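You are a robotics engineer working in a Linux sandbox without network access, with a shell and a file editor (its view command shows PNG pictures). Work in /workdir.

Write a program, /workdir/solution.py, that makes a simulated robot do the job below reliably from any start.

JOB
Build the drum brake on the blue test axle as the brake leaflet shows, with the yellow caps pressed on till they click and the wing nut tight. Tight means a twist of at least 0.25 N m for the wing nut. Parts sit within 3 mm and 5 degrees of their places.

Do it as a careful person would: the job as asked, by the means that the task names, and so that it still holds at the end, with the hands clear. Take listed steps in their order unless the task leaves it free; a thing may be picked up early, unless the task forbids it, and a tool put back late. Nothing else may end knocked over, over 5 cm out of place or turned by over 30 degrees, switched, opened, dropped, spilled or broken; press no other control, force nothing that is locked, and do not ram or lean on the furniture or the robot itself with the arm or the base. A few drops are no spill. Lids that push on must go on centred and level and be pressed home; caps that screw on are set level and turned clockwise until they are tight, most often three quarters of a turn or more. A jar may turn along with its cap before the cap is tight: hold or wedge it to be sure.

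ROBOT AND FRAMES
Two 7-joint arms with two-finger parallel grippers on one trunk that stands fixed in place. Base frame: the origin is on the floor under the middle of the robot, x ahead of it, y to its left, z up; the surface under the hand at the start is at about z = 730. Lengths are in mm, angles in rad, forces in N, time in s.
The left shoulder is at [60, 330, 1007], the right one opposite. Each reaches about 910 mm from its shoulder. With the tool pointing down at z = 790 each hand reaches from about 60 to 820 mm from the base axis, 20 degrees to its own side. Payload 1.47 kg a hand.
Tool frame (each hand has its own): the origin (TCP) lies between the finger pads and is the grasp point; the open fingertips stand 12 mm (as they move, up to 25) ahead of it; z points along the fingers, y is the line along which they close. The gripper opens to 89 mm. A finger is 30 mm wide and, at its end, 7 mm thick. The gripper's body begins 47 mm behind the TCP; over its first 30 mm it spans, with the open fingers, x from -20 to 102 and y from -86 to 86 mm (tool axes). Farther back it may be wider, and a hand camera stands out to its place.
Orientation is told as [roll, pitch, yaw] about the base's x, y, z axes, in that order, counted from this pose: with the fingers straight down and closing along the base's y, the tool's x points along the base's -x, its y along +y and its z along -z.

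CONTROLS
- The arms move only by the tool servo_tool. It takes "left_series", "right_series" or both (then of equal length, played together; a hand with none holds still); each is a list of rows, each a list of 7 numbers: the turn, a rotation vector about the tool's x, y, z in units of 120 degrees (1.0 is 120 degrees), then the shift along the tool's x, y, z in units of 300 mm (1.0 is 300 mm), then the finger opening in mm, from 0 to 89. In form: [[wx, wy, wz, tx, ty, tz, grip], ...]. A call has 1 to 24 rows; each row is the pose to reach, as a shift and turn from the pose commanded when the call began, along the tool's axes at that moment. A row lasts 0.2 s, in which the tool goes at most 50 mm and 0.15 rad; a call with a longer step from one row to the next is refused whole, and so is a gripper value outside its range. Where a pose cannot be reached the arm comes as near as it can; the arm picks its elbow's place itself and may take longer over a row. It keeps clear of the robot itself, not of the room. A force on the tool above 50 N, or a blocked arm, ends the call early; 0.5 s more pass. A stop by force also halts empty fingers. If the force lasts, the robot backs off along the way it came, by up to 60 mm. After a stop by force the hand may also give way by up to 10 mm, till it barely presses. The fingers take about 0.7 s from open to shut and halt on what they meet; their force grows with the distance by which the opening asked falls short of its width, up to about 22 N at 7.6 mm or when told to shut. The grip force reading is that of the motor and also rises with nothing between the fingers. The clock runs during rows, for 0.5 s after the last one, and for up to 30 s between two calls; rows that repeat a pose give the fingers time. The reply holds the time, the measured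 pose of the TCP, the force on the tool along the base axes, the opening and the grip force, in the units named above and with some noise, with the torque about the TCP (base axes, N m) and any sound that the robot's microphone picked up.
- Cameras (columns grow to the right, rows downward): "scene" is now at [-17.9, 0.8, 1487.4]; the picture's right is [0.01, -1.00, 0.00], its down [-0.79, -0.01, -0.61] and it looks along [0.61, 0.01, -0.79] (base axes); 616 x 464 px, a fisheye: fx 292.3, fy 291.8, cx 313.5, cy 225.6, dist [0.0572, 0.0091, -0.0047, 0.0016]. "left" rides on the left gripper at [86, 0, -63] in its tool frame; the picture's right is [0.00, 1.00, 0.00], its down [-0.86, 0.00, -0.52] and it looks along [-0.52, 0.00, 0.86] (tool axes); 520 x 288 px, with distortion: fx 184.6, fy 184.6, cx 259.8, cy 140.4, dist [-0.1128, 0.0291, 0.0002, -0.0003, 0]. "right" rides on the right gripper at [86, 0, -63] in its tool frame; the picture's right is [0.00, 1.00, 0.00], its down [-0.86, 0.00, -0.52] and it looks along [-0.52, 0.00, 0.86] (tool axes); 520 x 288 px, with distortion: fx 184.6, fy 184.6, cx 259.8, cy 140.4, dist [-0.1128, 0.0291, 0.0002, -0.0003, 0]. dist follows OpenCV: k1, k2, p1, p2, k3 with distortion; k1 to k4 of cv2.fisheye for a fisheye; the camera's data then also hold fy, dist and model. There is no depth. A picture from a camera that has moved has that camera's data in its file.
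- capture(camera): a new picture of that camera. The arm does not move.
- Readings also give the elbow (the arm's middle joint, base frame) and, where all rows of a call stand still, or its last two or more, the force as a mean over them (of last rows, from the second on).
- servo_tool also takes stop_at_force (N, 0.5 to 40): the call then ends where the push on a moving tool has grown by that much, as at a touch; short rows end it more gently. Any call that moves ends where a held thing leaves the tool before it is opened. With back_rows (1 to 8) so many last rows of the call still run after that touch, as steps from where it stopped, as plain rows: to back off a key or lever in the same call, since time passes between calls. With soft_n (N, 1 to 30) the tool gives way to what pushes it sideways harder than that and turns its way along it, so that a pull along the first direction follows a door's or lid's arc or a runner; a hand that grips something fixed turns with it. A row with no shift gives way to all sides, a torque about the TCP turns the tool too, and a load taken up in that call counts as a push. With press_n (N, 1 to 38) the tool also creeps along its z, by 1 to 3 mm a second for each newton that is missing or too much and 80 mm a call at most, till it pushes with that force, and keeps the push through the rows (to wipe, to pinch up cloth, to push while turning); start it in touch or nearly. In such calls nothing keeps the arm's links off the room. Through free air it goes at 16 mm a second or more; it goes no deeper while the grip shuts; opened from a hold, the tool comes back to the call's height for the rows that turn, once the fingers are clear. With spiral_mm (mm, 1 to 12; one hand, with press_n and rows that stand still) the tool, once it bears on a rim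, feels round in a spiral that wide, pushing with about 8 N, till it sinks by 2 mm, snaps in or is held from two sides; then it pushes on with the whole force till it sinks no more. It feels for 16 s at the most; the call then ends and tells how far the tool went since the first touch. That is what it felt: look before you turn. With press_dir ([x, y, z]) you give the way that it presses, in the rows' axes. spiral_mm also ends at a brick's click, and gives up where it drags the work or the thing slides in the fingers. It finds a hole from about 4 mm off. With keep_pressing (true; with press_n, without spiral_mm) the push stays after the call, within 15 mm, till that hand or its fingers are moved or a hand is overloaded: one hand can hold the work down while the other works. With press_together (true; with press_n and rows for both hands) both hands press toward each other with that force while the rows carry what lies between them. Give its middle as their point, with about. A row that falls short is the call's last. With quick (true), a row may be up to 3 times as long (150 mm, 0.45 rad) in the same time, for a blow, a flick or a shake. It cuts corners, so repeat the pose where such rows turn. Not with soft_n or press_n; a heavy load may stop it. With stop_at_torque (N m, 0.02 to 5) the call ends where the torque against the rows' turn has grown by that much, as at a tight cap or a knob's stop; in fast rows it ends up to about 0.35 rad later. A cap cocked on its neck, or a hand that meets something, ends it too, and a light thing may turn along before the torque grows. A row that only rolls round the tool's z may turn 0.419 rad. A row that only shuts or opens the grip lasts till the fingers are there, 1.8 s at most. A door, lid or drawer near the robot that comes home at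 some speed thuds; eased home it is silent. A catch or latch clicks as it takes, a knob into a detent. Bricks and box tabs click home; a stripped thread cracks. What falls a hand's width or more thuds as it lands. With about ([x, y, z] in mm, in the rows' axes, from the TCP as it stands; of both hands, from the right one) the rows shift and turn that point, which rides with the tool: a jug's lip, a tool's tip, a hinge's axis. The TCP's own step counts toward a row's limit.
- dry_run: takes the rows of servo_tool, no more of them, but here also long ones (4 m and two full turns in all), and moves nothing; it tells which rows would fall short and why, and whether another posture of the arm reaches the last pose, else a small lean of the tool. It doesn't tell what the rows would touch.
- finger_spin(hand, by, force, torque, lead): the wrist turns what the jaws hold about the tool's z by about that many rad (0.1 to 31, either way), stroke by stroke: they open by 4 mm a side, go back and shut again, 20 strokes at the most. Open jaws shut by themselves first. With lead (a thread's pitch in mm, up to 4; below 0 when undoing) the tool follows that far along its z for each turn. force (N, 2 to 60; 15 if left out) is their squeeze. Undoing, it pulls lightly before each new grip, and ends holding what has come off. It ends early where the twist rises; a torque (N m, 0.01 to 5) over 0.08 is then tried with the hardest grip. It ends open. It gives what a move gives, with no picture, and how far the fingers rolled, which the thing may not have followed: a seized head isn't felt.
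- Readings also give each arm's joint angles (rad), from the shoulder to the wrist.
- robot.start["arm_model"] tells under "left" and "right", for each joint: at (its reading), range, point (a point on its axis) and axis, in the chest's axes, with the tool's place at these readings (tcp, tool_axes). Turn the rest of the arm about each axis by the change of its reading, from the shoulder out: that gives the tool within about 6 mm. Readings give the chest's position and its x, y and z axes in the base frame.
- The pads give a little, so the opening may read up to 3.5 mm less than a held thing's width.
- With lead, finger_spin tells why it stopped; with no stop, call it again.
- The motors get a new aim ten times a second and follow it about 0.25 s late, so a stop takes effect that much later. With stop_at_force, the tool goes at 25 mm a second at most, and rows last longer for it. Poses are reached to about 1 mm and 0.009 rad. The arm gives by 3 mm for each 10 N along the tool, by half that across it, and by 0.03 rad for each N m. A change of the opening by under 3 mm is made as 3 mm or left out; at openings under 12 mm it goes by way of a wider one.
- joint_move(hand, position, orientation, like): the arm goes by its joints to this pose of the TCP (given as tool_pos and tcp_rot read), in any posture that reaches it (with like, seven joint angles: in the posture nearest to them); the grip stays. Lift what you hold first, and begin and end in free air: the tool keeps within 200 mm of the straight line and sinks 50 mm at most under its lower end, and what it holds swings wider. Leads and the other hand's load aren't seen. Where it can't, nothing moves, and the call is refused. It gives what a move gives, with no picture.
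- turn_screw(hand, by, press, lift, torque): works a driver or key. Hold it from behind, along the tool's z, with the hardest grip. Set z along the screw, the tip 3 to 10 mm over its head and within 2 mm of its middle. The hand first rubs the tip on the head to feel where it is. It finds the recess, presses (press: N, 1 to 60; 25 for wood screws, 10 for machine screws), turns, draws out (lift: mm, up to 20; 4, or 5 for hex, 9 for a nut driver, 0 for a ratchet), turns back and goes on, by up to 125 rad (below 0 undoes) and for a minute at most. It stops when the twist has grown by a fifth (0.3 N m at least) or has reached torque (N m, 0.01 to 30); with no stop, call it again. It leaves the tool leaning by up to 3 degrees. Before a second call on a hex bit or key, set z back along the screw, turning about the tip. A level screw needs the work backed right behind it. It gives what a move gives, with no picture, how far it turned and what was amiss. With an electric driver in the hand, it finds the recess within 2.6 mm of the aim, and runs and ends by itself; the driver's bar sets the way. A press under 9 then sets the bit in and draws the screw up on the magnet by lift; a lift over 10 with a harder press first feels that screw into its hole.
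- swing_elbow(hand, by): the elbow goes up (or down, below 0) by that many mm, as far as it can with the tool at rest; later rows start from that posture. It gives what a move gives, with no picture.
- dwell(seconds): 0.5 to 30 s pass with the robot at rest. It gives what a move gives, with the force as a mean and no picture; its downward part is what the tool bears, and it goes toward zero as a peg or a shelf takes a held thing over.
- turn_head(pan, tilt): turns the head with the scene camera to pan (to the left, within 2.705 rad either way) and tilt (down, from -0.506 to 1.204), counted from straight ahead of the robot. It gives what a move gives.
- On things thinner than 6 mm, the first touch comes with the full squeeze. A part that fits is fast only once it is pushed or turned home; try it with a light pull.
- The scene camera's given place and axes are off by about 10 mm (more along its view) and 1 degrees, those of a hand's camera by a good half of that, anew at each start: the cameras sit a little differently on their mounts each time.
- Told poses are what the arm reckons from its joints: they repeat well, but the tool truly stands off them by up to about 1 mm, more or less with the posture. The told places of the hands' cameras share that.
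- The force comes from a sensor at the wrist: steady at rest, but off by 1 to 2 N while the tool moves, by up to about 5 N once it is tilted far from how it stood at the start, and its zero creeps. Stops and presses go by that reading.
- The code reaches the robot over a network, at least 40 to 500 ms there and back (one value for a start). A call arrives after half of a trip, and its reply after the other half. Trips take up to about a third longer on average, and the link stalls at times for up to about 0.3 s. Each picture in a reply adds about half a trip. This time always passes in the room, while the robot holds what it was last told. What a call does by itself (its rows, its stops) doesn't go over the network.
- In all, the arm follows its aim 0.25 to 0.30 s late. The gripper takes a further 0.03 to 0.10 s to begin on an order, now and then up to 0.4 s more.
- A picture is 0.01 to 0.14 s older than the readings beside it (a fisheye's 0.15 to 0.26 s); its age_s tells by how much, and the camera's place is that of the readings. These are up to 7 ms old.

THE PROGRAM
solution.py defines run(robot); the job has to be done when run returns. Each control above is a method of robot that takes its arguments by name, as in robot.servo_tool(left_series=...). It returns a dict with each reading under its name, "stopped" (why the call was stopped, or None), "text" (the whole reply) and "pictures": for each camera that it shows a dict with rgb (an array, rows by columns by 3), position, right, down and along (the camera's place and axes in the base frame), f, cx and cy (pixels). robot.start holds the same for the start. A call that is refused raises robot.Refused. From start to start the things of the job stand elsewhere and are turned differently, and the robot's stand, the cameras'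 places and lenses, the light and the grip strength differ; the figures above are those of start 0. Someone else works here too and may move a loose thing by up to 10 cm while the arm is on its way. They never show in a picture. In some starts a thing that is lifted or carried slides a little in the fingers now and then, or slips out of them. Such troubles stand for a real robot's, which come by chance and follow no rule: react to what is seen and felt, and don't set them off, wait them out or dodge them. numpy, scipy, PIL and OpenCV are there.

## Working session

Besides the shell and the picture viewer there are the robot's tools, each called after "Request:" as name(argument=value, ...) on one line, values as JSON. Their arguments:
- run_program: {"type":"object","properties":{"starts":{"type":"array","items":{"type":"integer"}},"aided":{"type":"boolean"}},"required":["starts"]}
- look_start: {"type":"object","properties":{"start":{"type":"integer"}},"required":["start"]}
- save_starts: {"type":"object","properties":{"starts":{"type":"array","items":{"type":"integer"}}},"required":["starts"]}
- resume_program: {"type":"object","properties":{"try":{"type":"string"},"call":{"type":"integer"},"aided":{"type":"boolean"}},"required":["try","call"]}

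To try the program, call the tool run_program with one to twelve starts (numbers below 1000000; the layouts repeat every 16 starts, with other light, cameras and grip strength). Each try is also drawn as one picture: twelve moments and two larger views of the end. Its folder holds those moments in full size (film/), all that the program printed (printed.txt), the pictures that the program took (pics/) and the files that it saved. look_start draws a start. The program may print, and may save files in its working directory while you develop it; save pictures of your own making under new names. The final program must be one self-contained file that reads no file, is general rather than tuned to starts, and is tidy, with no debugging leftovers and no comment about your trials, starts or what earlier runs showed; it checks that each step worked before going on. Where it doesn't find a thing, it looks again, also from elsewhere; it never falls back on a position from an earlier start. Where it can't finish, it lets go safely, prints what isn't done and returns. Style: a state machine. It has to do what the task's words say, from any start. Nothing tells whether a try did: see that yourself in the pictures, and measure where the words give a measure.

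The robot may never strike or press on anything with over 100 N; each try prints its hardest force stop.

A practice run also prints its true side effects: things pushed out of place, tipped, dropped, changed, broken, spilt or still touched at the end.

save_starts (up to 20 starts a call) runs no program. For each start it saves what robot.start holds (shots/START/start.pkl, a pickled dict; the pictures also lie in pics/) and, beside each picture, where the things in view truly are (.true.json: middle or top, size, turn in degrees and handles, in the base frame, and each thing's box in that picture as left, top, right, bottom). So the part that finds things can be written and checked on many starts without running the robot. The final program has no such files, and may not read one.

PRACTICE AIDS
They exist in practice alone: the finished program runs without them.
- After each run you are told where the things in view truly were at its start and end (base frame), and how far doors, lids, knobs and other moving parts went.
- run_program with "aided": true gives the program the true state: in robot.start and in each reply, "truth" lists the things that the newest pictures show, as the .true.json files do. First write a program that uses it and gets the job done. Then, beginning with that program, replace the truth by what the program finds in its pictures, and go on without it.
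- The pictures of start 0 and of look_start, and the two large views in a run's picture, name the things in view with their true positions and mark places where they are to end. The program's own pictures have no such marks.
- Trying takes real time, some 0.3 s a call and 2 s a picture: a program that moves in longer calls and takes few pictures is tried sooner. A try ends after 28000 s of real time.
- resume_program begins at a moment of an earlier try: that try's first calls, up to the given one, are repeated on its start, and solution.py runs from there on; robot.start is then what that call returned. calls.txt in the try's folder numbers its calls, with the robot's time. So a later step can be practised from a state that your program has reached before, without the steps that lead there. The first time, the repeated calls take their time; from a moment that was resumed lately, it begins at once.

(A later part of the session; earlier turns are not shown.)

```bash
cd /workdir/dev; sed -n 1,380p p70_job.py
```

```text
# ---------------------------------------------------------------------------
# The job, as a state machine: each state is a method that returns the next.
# ---------------------------------------------------------------------------

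class Part:
    def __init__(self, name):
        self.kind, self.shape = KINDS[name], SHAPES[name]
        self.name, self.T, self.fast = name, None, False

    @property
    def middle(self):
        return apply(self.T, self.shape.middle)


def swung(T, side, angle):
    """A shoe's pose after it has swung outward round its anchor pin."""
    return T @ pose(anchor(side)) @ pose(R=rz(side * angle)) @ pose(-anchor(side))


SHOES = {'leading shoe': 1, 'trailing shoe': -1}
PROBES = [np.zeros(3)] + [rz(2 * PI * k / n + r) @ [r, 0, 0] for r, n in ((0.7, 5), (1.4, 9), (2.1, 12)) for k in range(n)]


class Job:
    def __init__(self, robot):
        self.robot = robot
        self.hands = [Hand(robot, 'left'), Hand(robot, 'right')]
        self.hand = None
        self.parts = [Part(step.name) for step in STEPS]
        self.done, self.undone = [], 0
        self.axle = self.board = self.ground = None
        self.part = self.plan = self.seat = self.origin = None
        self.tries, self.failed = Counter(), []
        self.hints, self.stuck, self.crowding = [], set(), set()
        self.clearing = self.shaken = False

    def run(self):
        state = self.find_base
        while state:
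            try:
                state = state()
            except Dropped:
                state = self.lose
            except (Snag, self.robot.Refused) as snag:
                print(f'{state.__name__}: {snag}')
                state = self.recover if state not in (self.give_up, self.finish) else None

    def again(self, what, most):
        """Counts a try at something in this step; tells whether it is still allowed."""
        self.tries[what] += 1
        return self.tries[what] <= most

    # What is known of the room.

    @property
    def step(self):
        return STEPS[len(self.done)]

    def fitted(self, name):
        return next((part for part in self.done if part.name == name), None)

    def loose(self):
        return [part for part in self.parts if part not in self.done and part.T is not None]

    def missing(self):
        return [part for part in self.parts if part.T is None]

    def from_axle(self, point):
        return float(np.linalg.norm(point[:2] - self.axle[:2, 3]))

    def things(self, *without):
        known = [(SHAPES['base'], self.axle), (SHAPES['board'], self.board)]
        known += [(part.shape, part.T) for part in self.parts if part not in without]
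        return [(shape, T) for shape, T in known if T is not None]

    def obstacles(self, *without):
        points = [apply(T, shape.points) for shape, T in self.things(*without)]
        return np.vstack(points + [self.ground.clutter if self.ground else np.zeros((0, 3))])

    def measure_axle(self, views):
        T = fit(SHAPES['base'], self.axle, views, [1.5, 1.5, 0.5, 1e-4, 1e-4, 0.004], self.things()[1:])
        for part in self.done:
            part.T = T @ inv(self.axle) @ part.T
        self.axle = T

    def seat_of(self, step):
        if step.carrier == 'axle':
            return self.axle @ pose(step.seat)
        if step.carrier == 'plate':
            return self.fitted('plate').T @ pose(np.subtract(step.seat, STEPS[0].seat))
        ends = [apply(self.fitted(name).T, (34 * side, step.seat[1], 15)) for name, side in SHOES.items()]
        return pose(np.mean(ends, 0), rz(heading(ends[0] - ends[1])))

    def is_seated(self, part, step, skew_limit=rad(6)):
        """Whether a part lies where a step wants it, as nearly as pictures can tell."""
        if part.name != step.name or part.name in ('cap', 'nut') and not part.fast:
            return False
        seat = self.seat_of(step)
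        if part.name == 'nut':
            seat = pose(seat[:3, 3], rz(heading(part.T[:, 0])))
        height = np.clip((apply(seat, part.shape.middle) - part.middle)[2], -1.5, 1.5)
        skew = min(np.linalg.norm(turn_vector((seat[:3, :3] @ twin).T @ part.T[:3, :3])) for twin in part.kind.twins)
        limit = 5.2 if part.name in SHOES else 4.5 if part.fast else 3.2
        return part.kind.apart(shifted(part.T, height * UP), seat) < limit and (part.name != 'cam' or skew < skew_limit)

    def under_plate(self, points):
        """Which points lie within the outline of the fitted plate, with a little to spare."""
        xy = apply(inv(self.axle), points)[:, :2]
        return (np.linalg.norm(xy, axis=1) < 72) | (np.linalg.norm(xy - TORQUE_PIN[:2], axis=1) < 16)

    def in_the_way(self, part):
        """Whether a loose part lies on the brake, or where the plate is to go, without being due there."""
        points = apply(part.T, part.shape.points)
        if self.done:
            points = points[points[:, 2] > TABLE + 34]
        return self.under_plate(points).any() and (self.clearing or part.name != self.step.name) or part in self.crowding

    def free_spots(self, part, near):
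        """A few places on the table with room for a part and the fingers, each with a cost."""
        ground, taken = self.ground, np.zeros(self.ground.clear.shape, bool)
        cells = np.rint((self.obstacles(part)[:, :2] - ground.low) / ground.CELL).astype(int)
        taken[tuple(np.clip(cells, 0, np.array(taken.shape) - 1).T)] = True
        room = np.minimum(ndimage.distance_transform_edt(~taken) * ground.CELL, ground.clear - 25) - part.shape.radius
        to_axle = np.linalg.norm(ground.xy - self.axle[:2, 3], axis=2)
        reach = np.min([np.linalg.norm(ground.xy - hand.shoulder[:2], axis=2) for hand in self.hands], 0)
        costs = (0.003 * (to_axle + np.linalg.norm(ground.xy - near[:2], axis=2)) + 0.05 * np.maximum(0, 38 - room)
                 + 0.02 * np.maximum(0, reach - 620) + 0.02 * np.maximum(0, 290 - ground.xy[..., 0]))
        costs[(room < 8) | (to_axle < 100 + part.shape.radius)] = np.inf
        spots = []
        while len(spots) < 5 and np.isfinite(costs.min()):
            xy = ground.xy.reshape(-1, 2)[costs.argmin()]
            spots.append((costs.min(), np.r_[xy, TABLE]))
            costs[np.linalg.norm(ground.xy - xy, axis=2) < 90] = np.inf
        return spots

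    # Looking.

    def park(self, hand):
        away = np.linalg.norm(hand.at[:3, 3] - hand.home[:3, 3]) > 20 and not hand.reach(hand.home, self.obstacles())
        if away:
            hand.move(hand.clear_of(shifted(hand.aim, UP * max(0, 1000 - hand.aim[2, 3])), self.obstacles(), 20))
        if away or abs(hand.joints[2]) > 0.8:
            hand.relax()

    def use(self, hand):
        for other in self.hands:
            if other is not hand:
                self.park(other)
        self.hand = hand
        return hand

    def hand_near(self, point):
        return self.use(min(self.hands, key=lambda hand: max(480, np.linalg.norm(point[:2] - hand.shoulder[:2]))
                            - 40 * (hand is self.hand)))

    def look_round(self, target, distance, count=3, slant=0.42):
        """Pictures of a point from several sides."""
        hand, obstacles, pictures = self.hand_near(target), self.obstacles(), []
        hand.opening = WIDE
        if hand.twisted:
            self.park(hand)
        first = yaw_of(hand.aim[:3, :3]) + 0.5 * self.tries['look']
        sides = sorted((first + 2 * PI * k / count for k in range(count)),
                       key=lambda side: (side - heading(target - hand.shoulder)) % (2 * PI))
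        for side in sides if hand.present_turn() < PI else sides[::-1]:
            stances = [(abs(off) + 1.5 * abs(lean - slant) + 0.5 * abs(STEEP + way * lean), side + off + PI * (way > 0), STEEP + way * lean)
                       for off in np.radians(np.arange(-90, 91, 15)) for lean in np.arange(0.1, 0.95, 0.16) for way in (-1, 1)]
            pictures.append(hand.view(target, distance, obstacles, stances) or hand.view(target, distance + 50, obstacles, stances))
        return list(filter(None, pictures))

    def look_down(self, hand, targets):
        stances = [(abs(lean) * 5 + 0.7 * abs(math.sin(yaw)), yaw, STEEP + lean)
                   for yaw in np.radians(np.arange(0, 360, 15)) for lean in (-0.42, -0.21, 0, 0.21, 0.42, 0.63)]
        self.use(hand).opening = WIDE
        return list(filter(None, (hand.view(target, 250, self.obstacles(), stances) for target in targets)))

    def look_over_table(self, hand):
        shift = (0, 45, -45)[self.tries['survey'] % 3]
        grid = [(x, y) for x, row in ((-160, (70, 210, 340)), (0, (340, 210, 70)), (170, (70, 210, 340))) for y in row]
        grid.append((270, 330))
        return self.look_down(hand, [np.r_[self.axle[:2, 3] + [x - abs(shift) / 2, hand.sign * (y + shift) - 15], TABLE + 10]
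                                     for x, y in grid])

    def recognise(self, pictures, low, high):
        """Checks the parts in a stretch of the table and finds missing ones; gives the places that want a closer look."""
        for part in self.loose():
            views = best_views(pictures, part.middle, 4)
            if len(views) > 1 and (low < part.middle[:2]).all() and (part.middle[:2] < high).all():
                others = self.things(part)
                T = fit(part.shape, part.T, views, [2, 2, 1, 0.01, 0.01, 0.05], others)
                if edge_match(part.shape, T, views, others)[0] < 0.4:
                    part.T = None
        doubts = []
        for smallest in (60, 0, 0):
            missing = [part for part in self.missing() if part.shape.radius > smallest]
            if not missing:
                continue
            finder, finds, before = Finder(pictures, self.things(), self.ground), [], len(missing)
            for cloud, family in finder.clouds(low, high):
                finds += finder.explain(cloud, [kind for kind in KINDS.values() if kind.tone in family
                                                and any(part.kind is kind for part in missing)])[:1]
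            for find in sorted(finds, key=lambda find: -find.score):
                part = next((part for part in missing if part.kind is find.kind), None)
                if part and find.convincing:
                    part.T = find.T
                    missing.remove(part)
            doubts = [apply(find.T, find.kind.shape.middle) for find in sorted(finds, key=lambda find: -find.match)
                      if find.match > 0.25 and not any(part.T is find.T for part in self.parts)]
            if len(missing) == before and not smallest:
                break
        return doubts[:5]

    def search_axle(self):
        """Looks for missing parts among those on the axle, where their colour may not give them away."""
        middle = self.axle[:3, 3] + 50 * UP
        views = self.look_round(middle, 170, 4, 0.3)
        self.measure_axle(views)
        for part in self.missing():
            find = Finder(views, self.things(), self.ground).search(part.kind, middle - [80, 80, 50], middle + 80, part.kind.rests)
            print('check axle search', part.name, find and (find.score, find.match, find.T[:3, 3]))
            if find and find.convincing:
                part.T = find.T

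    # The states.

    def find_base(self):
        if not self.again('base', 4):
            return self.give_up
        for hand in self.hands:
            self.park(hand)
        self.robot.turn_head(pan=(-0.35, 0, 0.35)[self.tries['base'] % 3], tilt=0.9)
        patches = blue_patches(Picture(self.robot.capture(camera='scene')['pictures']['scene']))
        if not patches:
            return self.find_base
        self.axle = patches[0][0]
        return self.survey

    def survey(self):
        """Calibrates both cameras on the base, then maps the table and finds the parts."""
        pictures = []
        for hand in self.hands:
            self.use(hand)
            target, views = self.axle[:3, 3] + 35 * UP, []
            for wrist, pitch, distance in ((40, -15, 200), (90, 5, 170), (135, 30, 190), (180, 10, 165),
                                           (250, -10, 190), (310, 15, 170))[::hand.sign]:
                stances = [(abs(tip) / 10 + abs(off) / 15, heading(target - hand.shoulder) + rad(wrist + off), rad(pitch + tip))
                           for tip in range(-40, 41, 10) for off in range(-30, 31, 15)]
                views += filter(None, [hand.view(target, distance, self.obstacles(), stances)])
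            axle = calibrate(hand, views, self.axle[:3, 3]) if views else None
            if axle is None:
                return self.find_base
            self.axle = axle
            views += self.look_over_table(hand)
            self.axle = fit(SHAPES['base'], axle, best_views(views, axle[:3, 3], 12), LEVEL * [3, 3, 1, 1, 1, 0.03],
                            reaches=(3, 2, 2, 1.5, 1.2, 1.2), calibrate=hand)
            pictures += views
        self.ground = Ground(pictures, self.axle)
        self.board = find_board(self.ground, pictures, self.things())
        self.hints = self.recognise(pictures, self.axle[:2, 3] - [310, 500], self.axle[:2, 3] + [370, 450])
        self.tries.clear()
        return self.choose

    def choose(self):
        """Picks what to do next: clear the way, look for what is missing, or fit the part that is due."""
        if len(self.done) == len(STEPS):
            return self.finish
        if not self.again('choose', 40):
            return self.give_up
        strays = [part for part in self.loose() if self.in_the_way(part)]
        self.clearing &= bool(strays)
        if self.hints and self.missing() and not self.clearing:
            return self.search
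        if self.shaken and not self.clearing:
            return self.audit
        if strays:
            self.part = max(set(strays) - self.stuck, key=lambda part: part.middle[2], default=None)
            return self.inspect if self.part else self.take_back
        if self.step.name == 'spring' and not self.fitted('spring') and not self.tries['shoes']:
            return self.close_shoes
        self.part = min((part for part in self.loose() if part.name == self.step.name),
                        key=lambda part: self.from_axle(part.middle), default=None)
        return self.inspect if self.part else self.search

    def search(self):
        """Looks for missing parts at the likely places, then over the whole table, then under the drum."""
        self.tries['look'] += 1
        if self.hints:
            near = np.r_[self.hints[0][:2], TABLE + 20]
            self.hints = [hint for hint in self.hints if np.linalg.norm(hint[:2] - near[:2]) > 60]
            self.recognise(self.look_round(near, 225, 4, 0.3), near[:2] - 135, near[:2] + 135)
            if self.missing() and self.from_axle(near) < 140:
                self.search_axle()
            return self.choose
        if not self.again('survey', 3):
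            return self.give_up
        if self.tries['survey'] == 2 and self.fitted('drum') and self.undo_to('drum'):
            self.clearing, self.hints = True, [self.axle[:3, 3]]
            return self.choose
        pictures = self.look_round(self.axle[:3, 3] + 40 * UP, 180, 4)
        for hand in sorted(self.hands, key=lambda hand: hand is not self.hand):
            pictures += self.look_over_table(hand)
        self.board = find_board(self.ground, pictures, self.things()[:1])
        self.hints = self.recognise(pictures, self.axle[:2, 3] - [310, 500], self.axle[:2, 3] + [370, 450])
        self.hints.append(self.axle[:3, 3])
        return self.choose

    def undo_to(self, name):
        """Strikes the last part of this name and all later ones off the list; tells whether they can come off."""
        first = max(number for number, part in enumerate(self.done) if part.name == name)
        self.undone += 1
        if self.undone > 12 or any(part.fast for part in self.done[first:]):
            return False
        print('taking back:', ', '.join(part.name for part in self.done[first:]))
        del self.done[first:]
        self.tries.clear()
        return True

    def take_back(self):
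        """Makes room round a part that the fingers cannot get at, by taking off the one fitted last."""
        if not self.done or not self.undo_to(self.done[-1].name):
            return self.give_up
        self.clearing = True
        return self.choose

    def audit(self):
        """After a knock, makes sure that the parts inside the open brake still sit as they should."""
        self.shaken = False
        if len(self.done) < 2 or self.fitted('cap'):
            return self.choose
        views = self.look_round(self.axle[:3, 3] + 50 * UP, 150, 4)
        self.measure_axle(views)
        for step, part in list(zip(STEPS, self.done))[1:]:
            kept = part.T
            if part.name in SHOES:
                self.measure_shoe(part, views, 45)
            else:
                match, length = edge_match(part.shape, kept, views, self.things(part))
                find = Finder(views, self.things(part), self.ground).near(part.kind, kept)
                print('check audit', part.name, match, length, find.match)
                if match > 0.45 or length < 60:
                    continue
                part.T = find.T
            if not self.is_seated(part, step, rad(14)):
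                if part.name == 'spring' and self.done[-1] is not part:
                    self.undo_to('spring')
                return self.choose if part not in self.done or self.undo_to(part.name) else self.give_up
        return self.choose

    def inspect(self):
        """Makes sure from close by how the part lies."""
        part = self.part
        views = self.look_round(part.middle, 125 + part.shape.radius)
        if views and self.from_axle(part.middle) < 70:
            self.measure_axle(views)
        find = Finder(views, self.things(part), self.ground).near(part.kind, part.T) if views else None
        if not find or not find.convincing:
            self.hints.insert(0, part.middle)
            part.T = None
            return self.search
        part.T = find.T
        return self.check if self.is_seated(part, self.step) and not self.clearing else self.decide

    def decide(self):
        part, hands = self.part, [(hand, 0.25 * (hand is not self.hand)) for hand in self.hands]
        planner = Planner(part, hands, self.obstacles(part), self.failed)
        self.plan = None
        if part.name == self.step.name and not self.in_the_way(part):
            self.plan = planner.to_seat(self.step, self.seat_of(self.step))
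            if self.plan:
                return self.measure_seat
        self.plan = planner.to_table(self.free_spots(part, part.middle))
        return self.pick if self.plan else self.make_room

    def make_room(self):
        """For a part that cannot be gripped: looks again, then has what stands near it taken away."""
        part = self.part
        self.tries['look'] += 1
        for hand in self.hands:
```

```bash
cd /workdir/dev; sed -n 380,710p p70_job.py; cat x_dev.py
```

```text
        for hand in self.hands:
            hand.refused.clear()
        if self.again((part, 'no grasp'), 1):
            return self.inspect
        points = apply(part.T, part.shape.points[::5])
        gaps = {other: np.linalg.norm(points[:, None] - apply(other.T, other.shape.points[::5]), axis=2).min()
                for other in set(self.loose()) - self.stuck - {part}}
        self.crowding.discard(part)
        if gaps and min(gaps.values()) < 45 and self.again('crowding', 4):
            self.crowding.add(min(gaps, key=gaps.get))
        elif self.under_plate(points).any():
            self.stuck.add(part)
            self.crowding.add(part)
        elif not self.again('hopeless', 2):
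            return self.give_up
        return self.choose

    def measure_seat(self):
        hand, plan, step = self.use(self.plan.hand), self.plan, self.step
        hand.opening = WIDE
        seat = self.seat_of(step)
        work = shifted(seat @ plan.twin @ plan.grasp.tool, plan.fall * UP)
        target = apply(self.axle, np.array(step.seat) * [0.5, 0.6, 0] + [0, 0, 55])
        views = hand.sight(work, target, 165, self.obstacles())
        self.measure_axle(views)
        if step.carrier != 'axle':
            plate = self.fitted('plate')
            plate.T = fit(plate.shape, plate.T, views, [0.2, 0.2, 0.02, 1e-4, 1e-4, 0.005], self.things(plate), (2, 1.5, 1.2))
        if step.carrier == 'shoes':
            for name in SHOES:
                self.measure_shoe(self.fitted(name), views)
        self.seat = self.seat_of(step)
        return self.pick

    def measure_shoe(self, shoe, views, most=7):
        """Finds how far a fitted shoe stands swung out, up to so many degrees."""
        side, others = SHOES[shoe.name], self.things(shoe)
        home = self.fitted('plate').T @ pose(5 * UP)
        T = max((swung(home, side, angle) for angle in np.radians(np.arange(-1.5, most, 0.75))),
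                key=lambda T: edge_match(shoe.shape, T, views, others)[0])
        shoe.T = fit(shoe.shape, T, views, [0.1, 0.1, 0.02, 1e-4, 1e-4, 0.01], others, (1.5, 1.2, 1.2), T @ pose(anchor(side)))

    def close_shoes(self):
        """Pinches the toes of the shoes against the cam, so that their posts stand as far apart as a spring's eyes."""
        plate = self.fitted('plate')
        tools = [plate.T @ pose([0, -54, 14 + fingertip(76)], rz(yaw) @ DOWN) for yaw in (PI / 2, -PI / 2)]
        hand, tool = max(((hand, tool) for hand in self.hands for tool in tools),
                         key=lambda choice: min(40, choice[0].slack(choice[1])) + 10 * (choice[0] is self.hand))
        self.use(hand).opening = WIDE
        hand.go(hand.clear_of(tool, self.obstacles(), 15), self.obstacles())
        hand.settle(hand.aim)
        self.tries['shoes'] += 1
        if hand.lower(tool[2, 3], 4.5, 6):
            raise Snag('the fingers met something')
        hand.set_fingers(73)
        print('check pinch', hand.width, hand.push)
        hand.set_fingers(WIDE)
        hand.move(hand.clear_of(hand.aim, self.obstacles(), 15), 20.0)
        return self.choose

    def pick(self):
        hand, part, plan = self.use(self.plan.hand), self.part, self.plan
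        hand.opening = WIDE
        views = hand.sight(part.T @ plan.grasp.tool, part.middle, 125 + 0.6 * part.shape.radius, self.obstacles())
        others, give = self.things(part), 1e-4 if abs(part.T[2, 2]) > 0.9999 else 0.03
        T = fit(part.shape, grounded(part.shape, part.T, others), views, [2, 2, 0.15, give, give, 0.04], others,
                (4, 3, 2, 1.5, 1.2, 1.2))
        if edge_match(part.shape, T, views, others)[0] < 0.4 or part.kind.apart(T, part.T) > 6:
            return self.choose
        part.T = self.origin = T
        tool, hand.opening = T @ plan.grasp.tool, plan.opening
        hand.go(hand.clear_of(tool, self.obstacles(), 15), self.obstacles())
        hand.settle(hand.aim, within=1.5)
        if hand.lower(tool[2, 3] + 6, 4.5, 6):
            raise Snag('the fingers met something')
        hand.settle(shifted(tool, 6 * UP))
        skim = rise(tool, finger_boxes(plan.opening), self.obstacles(part)) > -2 and part.name in ('link', 'washer')
        if hand.lower(tool[2, 3] - 1.5 * skim, 1.5, 4) and hand.at[2, 3] > tool[2, 3] + 1.2:
            raise Snag('the fingers met something')
        grasp = inv(hand.at) @ T
        hand.grip(plan.grasp.width)
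        if not -3.8 < hand.width - plan.grasp.width < 2.5:
            raise Snag(f'the fingers stopped at {hand.width} mm')
        if part.name in ('cam', 'link', *SHOES):
            grasp = pose(apply(grasp, plan.grasp.centre), plan.grasp.tool[:3, :3].T) @ pose(-plan.grasp.centre)
        hand.load, hand.load_width = part, hand.width
        hand.grasp = shifted(grasp, [0, -apply(grasp, plan.grasp.centre)[1], 0])
        part.T, part.fast = None, False
        self.stuck.clear()
        self.crowding.discard(part)
        if part.name == 'nut' and self.from_axle(T[:3, 3]) < 3 and T[2, 3] < TABLE + AXLE_TOP - 4 and plan.goal is None:
            return self.fasten
        return self.extract

    def extract(self):
        """Gently lifts a part off the brake, or draws it out from under the plate."""
        hand, part = self.hand, self.hand.load
        points = apply(self.origin, part.shape.points)
        if self.under_plate(points).any():
            out = unit((points.mean(0) - self.axle[:3, 3]) * [1, 1, 0])
            low = points[points[:, 2] < TABLE + 29] if self.done else points[:0]
            way = next(way for way in range(0, 400, 4) if not self.under_plate(low + way * out).any())
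            if way:
                hand.move_by(2 * UP)
                hand.move_by(way * out + 2 * UP, 4.0, stop_at_force=12)
            if hand.move(hand.clear_of(hand.aim, self.obstacles(), 3), 4.0, stop_at_force=14):
                raise Snag('the part is caught')
            self.shaken |= points[:, 2].max() > TABLE + 34
        return self.insert if self.plan.goal is None else self.set_down

    def carry(self, T):
        """Brings the held part to above a pose; gives the tool's pose for it."""
        hand, obstacles = self.hand, self.obstacles()
        hand.go(hand.clear_of(T @ inv(hand.grasp), obstacles, 9), obstacles)
        self.review_grasp()
        return T @ inv(hand.grasp)

    def review_grasp(self):
        """Looks whether the held part has slid or turned in the fingers, and takes that into account."""
        hand = self.hand
        kind, views, others = hand.load.kind, [hand.look()], self.things()
        held = hand.at @ hand.grasp
        frame = pose(apply(held, self.plan.grasp.centre), hand.at[:3, :3])
        spin = 0.1 if kind.name in ('plate', 'drum', *SHOES) else 0.01
        down = -hand.at[2, :3] * [1, 0, 1]
        moves = [np.r_[slide * down, 0, pitch, 0] for slide, pitch in ((0, 0), (4, 0), (8, 0), (0, 0.2), (0, -0.2))]
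        moves += [np.r_[0, 0, 0, 0, 0, a] for a in (-0.3, -0.15, 0.15, 0.3) if kind.name in ('plate', 'drum')]
        spread = np.r_[0.3 + 2 * np.abs(down), 0.01, 0.1, spin]
        fits = [fit(kind.shape, start @ inv(frame) @ held, views, spread, others, (4, 3, 2, 1.5, 1.2, 1.2), start)
                for move in moves for start in [frame @ twist(move)]]
        matches = np.array([edge_match(kind.shape, T, views, others) for T in fits])
        best = (matches[:, 0] * matches[:, 1] / (matches[:, 1] + 20) + 0.08 * (np.arange(len(fits)) == 0)).argmax()
        change = untwist(inv(frame) @ fits[best] @ inv(held) @ frame)
        print('check held', kind.name, np.round(edge_match(kind.shape, held, views, others), 2), best, matches[:, 0], change.round(3))
        change[:3] = down * (change[:3] @ down)
        if np.linalg.norm(change[:3]) < 2.2 and abs(change[4]) * kind.shape.radius < 2.2 or matches[best].prod() < 40:
            change[:5] = 0
        hand.grasp = inv(hand.at) @ frame @ twist(change) @ inv(frame) @ held

    def let_go(self, opening):
        hand, part = self.hand, self.hand.load
        part.T, hand.load = hand.at @ hand.grasp, None
        hand.set_fingers(opening)
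        hand.move_by(-hand.aim[:3, 2] * (40 if lean(hand.aim) > 0.5 else 4), 4.0)
        hand.move(hand.clear_of(hand.aim, self.obstacles(), 15), 20.0)

    def put(self, goal, fall, opening):
        hand = self.hand
        tool = self.carry(goal)
        hand.settle(pose([*tool[:2, 3], hand.aim[2, 3]], tool[:3, :3]), within=1.5)
        if hand.lower(tool[2, 3] + fall + 4, 4.0, 5) or hand.lower(tool[2, 3] + fall - 2.5, 1.0, 3.5):
            hand.move_by(0.6 * UP)
        self.let_go(opening)

    def set_down(self):
        self.put(self.plan.goal, self.plan.fall, self.plan.release)
        return self.inspect if self.part.name == self.step.name and not self.clearing else self.choose

    def insert(self):
        hand, step, plan, part = self.hand, self.step, self.plan, self.part
        seat, side = self.seat @ plan.twin, SHOES.get(part.name)
        entry = self.carry(swung(seat, side, 0.025) if side else seat)
        tool = seat @ inv(hand.grasp)
        if step.catches:
            self.thread(entry, step.catches[0])
        else:
            hand.settle(shifted(tool, (plan.fall + 4) * UP))
            hand.settle(shifted(tool, (plan.fall + 0.3) * UP), within=0.45)
        for catch in step.catches[1:]:
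            self.slide(tool[2, 3] + catch + 2.5, 4.0)
            self.slide(tool[2, 3] + catch - 4, 1.0)
        if side:
            hand.move(hand.aim @ inv(entry) @ tool, 1.0, rest=1)
        if part.name == 'nut':
            return self.fasten
        if part.name == 'cap':
            return self.press
        if step.catches:
            self.slide(tool[2, 3] + plan.fall + 2.5, 4.0)
            if hand.lower(tool[2, 3] + (plan.fall if plan.fall > 0.5 else -1.5), 1.0, 5):
                hand.move_by(0.7 * UP)
        self.let_go(plan.release)
        part.T = seat
        return self.inspect

    def thread(self, tool, catch):
        """Gets the held part onto its pin, feeling round for it if it lands on top."""
        hand, top = self.hand, tool[2, 3] + catch
        if hand.aim[2, 3] > top + 20:
            hand.move(pose([*tool[:2, 3], hand.aim[2, 3]], tool[:3, :3]))
            if hand.lower(top + 4, 4.5, 6):
                raise Snag('the part met something')
        for offset in PROBES if self.part.name in SHOES else PROBES[:3]:
            hand.settle(shifted(tool, offset + (catch + 2.5) * UP))
            if hand.lower(top - 4.5, 0.9, 3.5) and hand.at[2, 3] > top - 2 and self.part.name not in SHOES:
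                hand.bear_down(8, 3, spiral_mm=4)
            if hand.at[2, 3] < top - 2:
                return
            hand.move_by(3 * UP)
        raise Snag('the part does not go on')

    def slide(self, z, step):
        """Lowers the part along its pin, giving way to what pushes it sideways."""
        hand = self.hand
        for _ in range(4):
            if not hand.lower(z, step, 7) or hand.at[2, 3] < z + 0.7:
                return
            hand.move_by(2 * UP + np.clip(0.2 * hand.push * [1, 1, 0], -0.8, 0.8))
        raise Snag('the part sticks')

    def press(self):
        """Presses the cap on till it clicks, or holds against a light pull."""
        hand, part = self.hand, self.part
        hand.heard, centred = '', hand.at
        for force in (16, 22, 28):
            hand.bear_down(force, 12)
            if hand.heard:
                break
        hand.move(pose([*centred[:2, 3], hand.at[2, 3] + 1.5], centred[:3, :3]), rest=1)
        part.fast = bool(hand.heard) or hand.move_by(5 * UP, 0.7, stop_at_force=3)
        self.let_go(self.plan.release)
        part.T, part.fast = self.seat, part.fast or bool(hand.heard)
        return self.inspect

    def fasten(self):
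        """Runs the wing nut down in half turns till it is tight."""
        hand, part = self.hand, self.part
        start, lowest = hand.at, (self.seat @ self.plan.twin @ inv(hand.grasp))[2, 3]
        part.T, hand.load = start @ hand.grasp, None

        def at(angle, turned):
            return shifted(start @ pose(R=rz(angle)), UP * max(lowest - start[2, 3], -PITCH * turned / (2 * PI)))

        def advance(to, step, **options):
            way = np.linspace(0, to - angle, math.ceil((to - angle) / step) + 1)[1:]
            stopped = hand.play([at(angle + a, turned + a) for a in way] + [at(to, turned + to - angle)], **options)
            moved = wrap(heading((inv(at(angle, turned)) @ hand.aim)[:, 0]) - PI / 2) + PI / 2
            return stopped, angle + moved, turned + moved

        angle = turned = 0.0
        while not part.fast and turned < 2 * PI * (THREAD / PITCH + 4):
            if angle > PI - 0.05:
                hand.set_fingers(60)
                hand.play([at(angle - PI * k / 9, turned) for k in range(1, 10)])
                angle -= PI
                hand.settle(at(angle, turned))
                hand.grip(23)
                if not 18 < hand.width < 30:
                    raise Snag('the nut is not between the fingers')
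            stiff, angle, turned = advance(PI, rad(15), stop_at_torque=0.13)
            for _ in range(13 * stiff):
                before = hand.wrench[2]
                _, angle, turned = advance(angle + rad(5), rad(2.6))
                part.fast = min(before + 0.15, hand.wrench[2]) > 0.45
                if part.fast:
                    print(f'wing nut tightened to {hand.wrench[2]:.2f} N m')
                    break
        part.T = hand.at @ hand.grasp
        hand.set_fingers(60)
        hand.move(hand.clear_of(hand.aim, self.obstacles(), 20), 20.0)
        return self.inspect

    def check(self):
        """Books a part that was seen to sit in its place, and goes on to the next step."""
        part = self.part
        print(f'check {part.name}', untwist(inv(self.seat_of(self.step)) @ part.T).round(2))
        part.T = self.seat_of(self.step)
        self.done.append(part)
        print(f'{part.name} fitted')
        self.tries.clear()
        self.failed.clear()
        for hand in self.hands:
            hand.refused.clear()
        return self.choose

    def lose(self):
        hand = self.hand
        print(f'the {hand.load.name} slipped out')
        self.hints.insert(0, hand.at[:3, 3])
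        self.shaken |= self.from_axle(hand.at[:3, 3]) < 160
        hand.load = None
        hand.move_by(UP * max(10, TABLE + 150 - hand.aim[2, 3]), 20.0)
        return self.search

    def recover(self):
        """Backs off after a snag, and puts down what the hand holds."""
        hand = self.hand
        if not self.again('snag', 12) or self.ground is None:
            return self.give_up
        self.failed += filter(None, [self.plan])
        self.shaken |= self.from_axle(hand.at[:3, 3]) < 100 and hand.at[2, 3] < TABLE + 130
        if hand.load:
            hand.move(hand.clear_of(hand.aim, self.obstacles(), 9), 8.0)
            self.put(self.resting_place(), 0, self.plan.opening)
        else:
            hand.set_fingers(min(WIDE, max(hand.opening, hand.width + 8)))
            hand.move(hand.clear_of(shifted(hand.aim, 10 * UP), self.obstacles(), 15), 15.0)
        self.park(hand)
        return self.choose

    def resting_place(self):
        """Where to put the held part down, lying the way it lay before."""
        hand, part = self.hand, self.hand.load
        boxes, obstacles = grown(hand.boxes(), 4), self.obstacles()
        for _, spot in self.free_spots(part, hand.at[:3, 3]):
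            for yaw in (0, 0.8, -0.8, 1.6, -1.6, PI):
                R = rz(yaw) @ self.origin[:3, :3]
                goal = pose(spot + part.kind.depth(R) * UP - R @ part.shape.middle, R)
                tool = goal @ inv(hand.grasp)
                if hand.slack(tool) > 10 and rise(tool, boxes, obstacles, TABLE - 99) <= 0:
                    return goal
        return self.origin

    def give_up(self):
        print('not done:', ', '.join(step.name for step in STEPS[len(self.done):]))
        if self.hand and self.hand.load:
            self.hand.lower(TABLE + 20, 4.0, 4)
            self.let_go(self.plan.opening)
        return self.finish

    def finish(self):
        for hand in self.hands:
            self.park(hand)


def run(robot):
    Job(robot).run()


# ---- development hooks (not part of the final program)
import resource as _rs, fcntl as _fc, os as _os, pickle as _pk, time as _tm, traceback as _tb
np.set_printoptions(precision=2, suppress=True, linewidth=200)
_LOG = open('trace.txt', 'w'); _N = [0, 0.0]; _PICS = []; _T0 = _tm.process_time(); _R0 = _tm.time()
_print = print
def _w(*a): _print(*a, file=_LOG, flush=True)
def _d(T): return 'None' if T is None else '%s%s' % (T[:3, 3].round(1), np.degrees(Rotation.from_matrix(T[:3, :3]).as_euler('xyz')).round(1))
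def print(*a):
    _w('   PRINT', *a)
    if not str(a[0]).startswith('check') and 'fitted' not in str(a[0]): _print(*a)
class _Rob:
    def __init__(s, r): s.r = r; s.Refused = r.Refused; s.start = r.start
    def __getattr__(s, n):
        def f(**k):
            out = getattr(s.r, n)(**k); _N[0] += 1; _N[1] = out.get('t', _N[1])
            if n == 'dry_run' and 'short' in out['text']: _w('     dry:', out['text'][:230])
            if n == 'servo_tool' and (out['stopped'] or out.get('heard') or _N[2:] and _N[2]):
                side = 'left' if 'left_series' in k else 'right'; h = _JOB.hands[side == 'right']
                _w('     #%d' % _N[0], {a: b for a, b in k.items() if 'series' not in a and a != 'press_dir'}, len(k[side + '_series']), apply(inv(_JOB.axle), out[side + '_tool_pos']).round(1), 'F', (np.array(out[side + '_wrist_force']) - h.idle[0]).round(1), 'M', (np.array(out[side + '_ft_torque']) - h.idle[1]).round(3) * 1000, 'w', out[side + '_gripper_width'], (out['stopped'] or '')[:40], out.get('heard') or '', (out['stopped'] or '')[28:150] if 'spiral_mm' in k else '')
            return out
        return f
_look = Hand.look
def _lk(s):
    p = _look(s); p.number = _N[0]; _PICS.append((_N[0], s.side, s.width)); _w('     pic', _N[0], s.side); return p
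Hand.look = _lk
_near = Finder.near
def _nr(s, kind, T):
    f = _near(s, kind, T); _w('     near', kind.name, 'score %.0f match %.2f moved %.1f' % (f.score, f.match, kind.apart(f.T, T)), _d(f.T)); return f
Finder.near = _nr
_expl = Finder.explain
def _ex(s, cloud, kinds):
    fs = _expl(s, cloud, kinds)
    if fs: _w('     cloud', len(cloud), cloud.mean(0).round(), '; '.join('%s %.0f %.2f' % (f.kind.name, f.score, f.match) for f in fs[:3]), _d(fs[0].T))
    return fs
Finder.explain = _ex
_rec = Job.recognise
def _rc(s, pictures, *a):
    if len(pictures) < 12: return _rec(s, pictures, *a)
    while True:
        for k in range(2):
            with open('/tmp/survey%d.lock' % k, 'w') as f:
                try: _fc.flock(f, _fc.LOCK_EX | _fc.LOCK_NB)
                except OSError: continue
                out = _rec(s, pictures, *a)
                for p in pictures: p.__dict__.pop('tones', 0), p.__dict__.pop('contrasts', 0)
                __import__('ctypes').CDLL(None).malloc_trim(0)
                return out
        __import__('select').select([], [], [], 2)
Job.recognise = _rc
_STATES = []; _RESUME = _EXTRA = _SKEW = None
def _snapshot(j, name):
    return dict(state=name, call=_N[0], axle=j.axle, board=j.board, parts=[(p.name, p.T, p in j.done, p.fast) for p in j.parts], steps=13 - len(j.done), done=[j.parts.index(p) for p in j.done], more=(list(j.hints), j.clearing, j.shaken),
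                part=j.parts.index(j.part) if j.part else None, hand=j.hand.side if j.hand else None, 
                hands=[(h.mount, h.wood) for h in j.hands])
def _hook(name):
    f = getattr(Job, name)
    def g(s):
        _STATES.append(_snapshot(s, name)); _N[2:] = [name in ('insert', 'fasten', 'set_down', 'press', 'close_shoes')]
        _w('%s #%d t%.0f cpu%.0f' % (name.upper(), _N[0], _N[1], _tm.process_time() - _T0), s.part.name if s.part and name != 'choose' else '', s.hand.joints[:3] if s.hand and name in ('pick', 'recover') else '')
        if name in ('choose', 'give_up'): _pk.dump(dict(states=_STATES, pics=_PICS, ground=s.ground and s.ground.__dict__), open('states.pkl', 'wb'))
        out = f(s)
        if name == 'decide' and s.plan:
            p = s.plan; _w('     plan', p.hand.side, 'cost %.2f' % p.cost, 'w', p.grasp.width, 'open', p.opening, p.release, 'fall %.1f' % p.fall, 'tool', _d(p.grasp.tool @ pose(R=DOWN)), 'goal', _d(p.goal))
        if name == 'measure_seat' and _SKEW: s.seat = _SKEW(s)
        if name == 'measure_seat' and s.step.carrier == 'shoes': _w('     posts', [apply(inv(s.axle) @ s.fitted(n).T, (34 * k, s.step.seat[1], 0))[:2] for n, k in SHOES.items()])
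        if name == 'measure_seat': _w('     axle', _d(s.axle), 'seat', _d(inv(s.axle) @ s.seat))
        if name == 'pick' and s.hand.load: _w('     held w', s.hand.width, 'grasp err', untwist(s.hand.grasp @ s.plan.grasp.tool).round(2))
        return out
    g.__name__ = name; setattr(Job, name, g)
for _n in 'find_base survey choose search inspect decide measure_seat close_shoes audit take_back make_room extract pick set_down insert press fasten check lose recover give_up finish'.split():
    _hook(_n)
def run(robot):
    global _JOB
    _JOB = j = Job(_Rob(robot))
    if _RESUME:
        c = _RESUME['snap']; _N[0] = _RESUME['call']; j.axle, j.board = c['axle'], c['board']; j.hints, j.clearing, j.shaken = c.get('more', ([], False, False))
        for p, v in zip(j.parts, c['parts']): p.T, p.fast = v[1], len(v) > 3 and v[3]
        j.done = [j.parts[k] for k in c.get('done', [k for k, v in enumerate(c['parts']) if v[2]])]; j.part = None if c['part'] is None else j.parts[c['part']]
        j.hand = c['hand'] and j.hands[c['hand'] == 'right']
        for h, v in zip(j.hands, c['hands']):
            h.mount, h.wood = v[:2]
        j.ground = Ground.__new__(Ground); j.ground.__dict__.update(_RESUME['ground'])
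        j.find_base = (lambda: _EXTRA(j)) if _EXTRA else getattr(j, c['state'])
    try: j.run()
    except Exception: _w(_tb.format_exc()); _print(_tb.format_exc()[-900:])
    g = j.ground
    _pk.dump(dict(states=_STATES, pics=_PICS, ground=g and g.__dict__), open('states.pkl', 'wb'))
    _print('left', 13 - len(j.done), 'rss', _rs.getrusage(0).ru_maxrss // 1024, 'cpu %.0f' % (_tm.process_time() - _T0), 'real %.0f' % (_tm.time() - _R0), _tm.strftime('%H:%M'))
```

```bash
cd /workdir/dev; cat t16.py dv.py ed.py res.py mk.sh tr.sh; ls; ls /workdir /workdir/tries 2>/dev/null | head -100
```

```text
from dv import *
from t15 import job
for run in sorted(glob.glob('/workdir/runs/031_*')):
    run=run.split('/')[-1]
    S,H,P,g=session(run,0,1)
    for k,s in enumerate(S):
        if s['state']=='inspect' and s['parts'][s['part']][0]==sys.argv[1]:
            P=session(run,S[k+1]['call'],s['call']+1)[2]; j=job(run,k); j.axle=S[k+1]['axle']
            if not P: continue
            f=Finder(P,j.things(j.part),j.ground); kind=j.part.kind
            r=f.near(kind,j.part.T); mid=apply(r.T,kind.shape.middle)
            alt=[f.refine(kind,pose(mid-R@kind.shape.middle,R),P) for R in (np.eye(3),rx(PI))]
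            print(run,s['call'],'%.0f %.2f'%(r.score,r.match),mid,'tilt %.0f'%np.degrees(tilt(r.T)),' | '.join('%.0f %.2f %.0f z%.1f'%(a.score,a.match,np.degrees(tilt(a.T)),apply(a.T,kind.shape.middle)[2]) for a in alt))
# development helpers on top of the real modules
import json,glob,sys,os,time
sys.path.insert(0,'/workdir/dev')
_src=''.join(open(f).read() for f in sorted(glob.glob('/workdir/dev/p[0-9][0-9]_*.py')))
exec(compile(_src,'sol','exec'))
np.set_printoptions(precision=2,suppress=True,linewidth=200)
class FakeHand:
    def __init__(s,side='right',mount=None): s.side=side; s.mount=np.eye(4) if mount is None else np.array(mount); s.width=89
def load(f,hand,opening=89):
    d=json.load(open(f[:-4]+'.json')); d['rgb']=cv2.imread(f)[...,::-1]
    if hand: hand.width=opening
    p=Picture(d,hand); p.name=f.split('/')[-1][:-4]; p.raw=d['rgb']; return p
def pics(run,hand,*ns,opening=89): return [load(glob.glob(f'/workdir/runs/{run}*/pics/{n:03d}_*.png')[0],hand,opening) for n in ns]
def show(p,things=(),sc=3,size=None,others=(),mask=False,crop=True):
    uvs=[p.project(apply(T,p.outline(s,T,others)[0])) for s,T in things]; al=np.vstack(uvs) if uvs else np.zeros((0,2))
    lo,hi=np.array([0,0]),p.size
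    if crop and len(al): lo=np.clip(al.min(0)-12,0,p.size-20).astype(int); hi=np.clip(al.max(0)+12,lo+10,p.size).astype(int)
    if size: sc=min(size[0]/(hi[0]-lo[0]),size[1]/(hi[1]-lo[1]))
    im=(255*(p.raw[...,::-1]/255)**0.8).astype(np.uint8)
    if mask: im[~p.unmasked]=im[~p.unmasked]//2+np.array([90,0,90],np.uint8)
    im=cv2.resize(im[lo[1]:hi[1],lo[0]:hi[0]],None,fx=sc,fy=sc,interpolation=cv2.INTER_CUBIC)
    for uv,c in zip(uvs,[(0,255,0),(255,255,0),(255,0,255),(0,128,255)]*9):
        for u in (uv-lo+0.5)*sc-0.5: cv2.circle(im,(int(u[0]*16),int(u[1]*16)),int(min(13,6*sc)),c,-1,cv2.LINE_AA,4)
    cv2.putText(im,p.name,(4,14),0,0.45,(255,255,255),1); return im
def sheet(ims,cols,out='/workdir/pics/m.png'):
    H=max(i.shape[0] for i in ims); W=max(i.shape[1] for i in ims)
    g=np.zeros(((len(ims)+cols-1)//cols*H,cols*W,3),np.uint8)
    for k,i in enumerate(ims): g[k//cols*H:k//cols*H+i.shape[0],k%cols*W:k%cols*W+i.shape[1]]=i
    cv2.imwrite(out,g)
def desc(T): return '%s rpy %s'%(T[:3,3],np.degrees(Rotation.from_matrix(T[:3,:3]).as_euler('xyz')))
import pickle
def loadlog(run):
    log=pickle.load(open(glob.glob(f'/workdir/runs/{run}*/log.pkl')[0],'rb'))
    H={'left':FakeHand('left'),'right':FakeHand('right'),None:None}; out=[]
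    for k,(tag,side,w,d) in enumerate(log):
        h=H[side]
        if h: h.width=w
        p=Picture(d,h); p.name=f'{k}{side[0] if side else "s"}'; p.raw=d['rgb']; p.tag=tag; p.side=side; out.append(p)
    return H,out
NAMES={'backing plate':'plate','brake cam':'cam','leading shoe':'leading shoe','trailing shoe':'trailing shoe','return spring':'spring','link plate':'link','axle sleeve':'sleeve','brake drum':'drum','axle washer':'washer','pin cap':'cap','wing nut':'nut','brake parts board':'board'}
def truth(k):
    out={}
    for f in glob.glob(f'/workdir/shots/{k%16}/pics/*.true.json'):
        d=json.load(open(f))
        for t in (d if isinstance(d,list) else d.get('things',d)):
            if t['name'] in NAMES: out[(t['name'],tuple(t['centre']))]=t
    res=[]
    for t in out.values():
        kind=NAMES[t['name']]; R=rz(rad(t['yaw'])); res.append((kind,pose(np.array(t['centre'])-R@SHAPES[kind].middle,R),t))
    return res
def calibrated(run):
    H,P=loadlog(run); f='/workdir/dev/cache_%s.pkl'%run
    if os.path.exists(f): c=pickle.load(open(f,'rb'))
    else:
        near=blue_patches(P[0])[0][0][:3,3]; c={}
        for s in ('left','right'):
            A=calibrate(H[s],[p for p in P if p.side==s and p.tag=='calib'],near); c[s]=(A,H[s].mount,H[s].wood)
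        pickle.dump(c,open(f,'wb'))
    for s in c: H[s].axle,H[s].mount,H[s].wood=c[s]
    return H,P[1:]
def session(run, upto=10**9, since=0):
    """pictures of a try with the hands' calibration of its last state"""
    d=glob.glob(f'/workdir/runs/{run}*')[0]; S=pickle.load(open(d+'/states.pkl','rb')); last=S['states'][-1]
    H={s:FakeHand(s,v[0]) for s,v in zip(('left','right'),last['hands'])}
    for h,v in zip(H.values(),last['hands']): h.wood=v[1]
    files=[f for f in sorted(glob.glob(d+'/pics/*.png'),key=lambda f:int(f.split('/')[-1].split('_')[0])) if 'scene' not in f and '/000_' not in f]
    P=[]
    for f,(n,side,w) in zip(files,S['pics']):
        if since<=n<=upto: p=load(f,H[side],w); p.number=n; p.side=side; P.append(p)
    g=Ground.__new__(Ground); g.__dict__.update(S['ground'] or {})
    return S['states'],H,P,g
def sub(f,a,b,n=1):
    s=open(f).read(); assert a in s,(f,a); open(f,'w').write(s.replace(a,b,n))
def between(f,a,b,new):
    s=open(f).read(); i=s.index(a); j=s.index(b,i) if b else len(s); open(f,'w').write(s[:i]+new+s[j:])
# res.py TRY CALL [state] [extra.py]: builds solution.py so that it goes on from a snapshot of that try
import sys,pickle,zlib,base64,glob,os
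run=glob.glob('/workdir/runs/%s*'%sys.argv[1])[0]; call=int(sys.argv[2])
d=pickle.load(open(run+'/states.pkl','rb'))
c=[s for s in d['states'] if s['call']<=call and s['state']==(sys.argv[3] if len(sys.argv)>3 else 'choose')][-1]
print(c['state'],c['call'],c['steps'])
g=d['ground']; g={k:v for k,v in g.items() if k not in('bare','redness')}
blob=base64.b64encode(zlib.compress(pickle.dumps(dict(snap=c,ground=g,call=call)),9)).decode()
open('x_resume.py','w').write('\nimport zlib as _z, base64 as _b\n_RESUME = _pk.loads(_z.decompress(_b.b64decode(%r)))\n'%blob+(open(sys.argv[4]).read() if len(sys.argv)>4 else ''))
os.system('sh mk.sh x_resume.py')
cd /workdir/dev; cat p[0-9][0-9]_*.py x_dev.py $1 > ../solution.py; python3 -m py_compile ../solution.py
# tr.sh RUN [from-pattern]: compact trace
f=$(ls -d /workdir/runs/$1* | head -1)/trace.txt
grep -v "^     pic\|^CHOOSE\|^DECIDE\|^MEASURE\|^     axle" $f | sed 's/stopped in row/STOP/; s/(left hand): //; s/(right hand): //; s/stop_at_//; s/  */ /g; s/\[ /[/g; s/PRINT //' | cut -c1-${W:-170}
P0.json
P1.json
P2.json
P3.json
P4.json
P5.json
arm0.py
base.py
c1.py
c2.py
c3.py
c4.py
c5.py
cache_020_start128.pkl
cache_020_start129.pkl
cache_020_start130.pkl
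cache_020_start131.pkl
cache_020_start132.pkl
cache_020_start133.pkl
cache_020_start134.pkl
cache_020_start135.pkl
cam.py
crop.py
devfit.py
dv.py
e1.py
e2.py
ed.py
ex1.py
ex10.py
ex11.py
ex12.py
ex13.py
ex14.py
ex2.py
ex3.py
ex4.py
ex5.py
ex6.py
ex7.py
ex8.py
ex9.py
gm.py
mk.sh
mont.py
p10_geom.py
p20_parts.py
p30_camera.py
p35_base.py
p40_find.py
p50_hand.py
p60_plan.py
p70_job.py
res.py
t1.py
t10.py
t11.py
t12.py
t13.py
t14.py
t15.py
t16.py
t17.py
t2.py
t3.py
t4.py
t5.py
t6.py
t7.py
t8.py
t9.py
tones.pkl
tr.sh
x_dev.py
x_resume.py
x_survey.py
/workdir:
__pycache__
bak_028
bak_031
dev
pics
runs
shots
solution.py
start0
```

```bash
cd /workdir/dev; df -h /workdir | tail -1
```

```text
/dev/vda        252G  2.8G   79G   4% /
```

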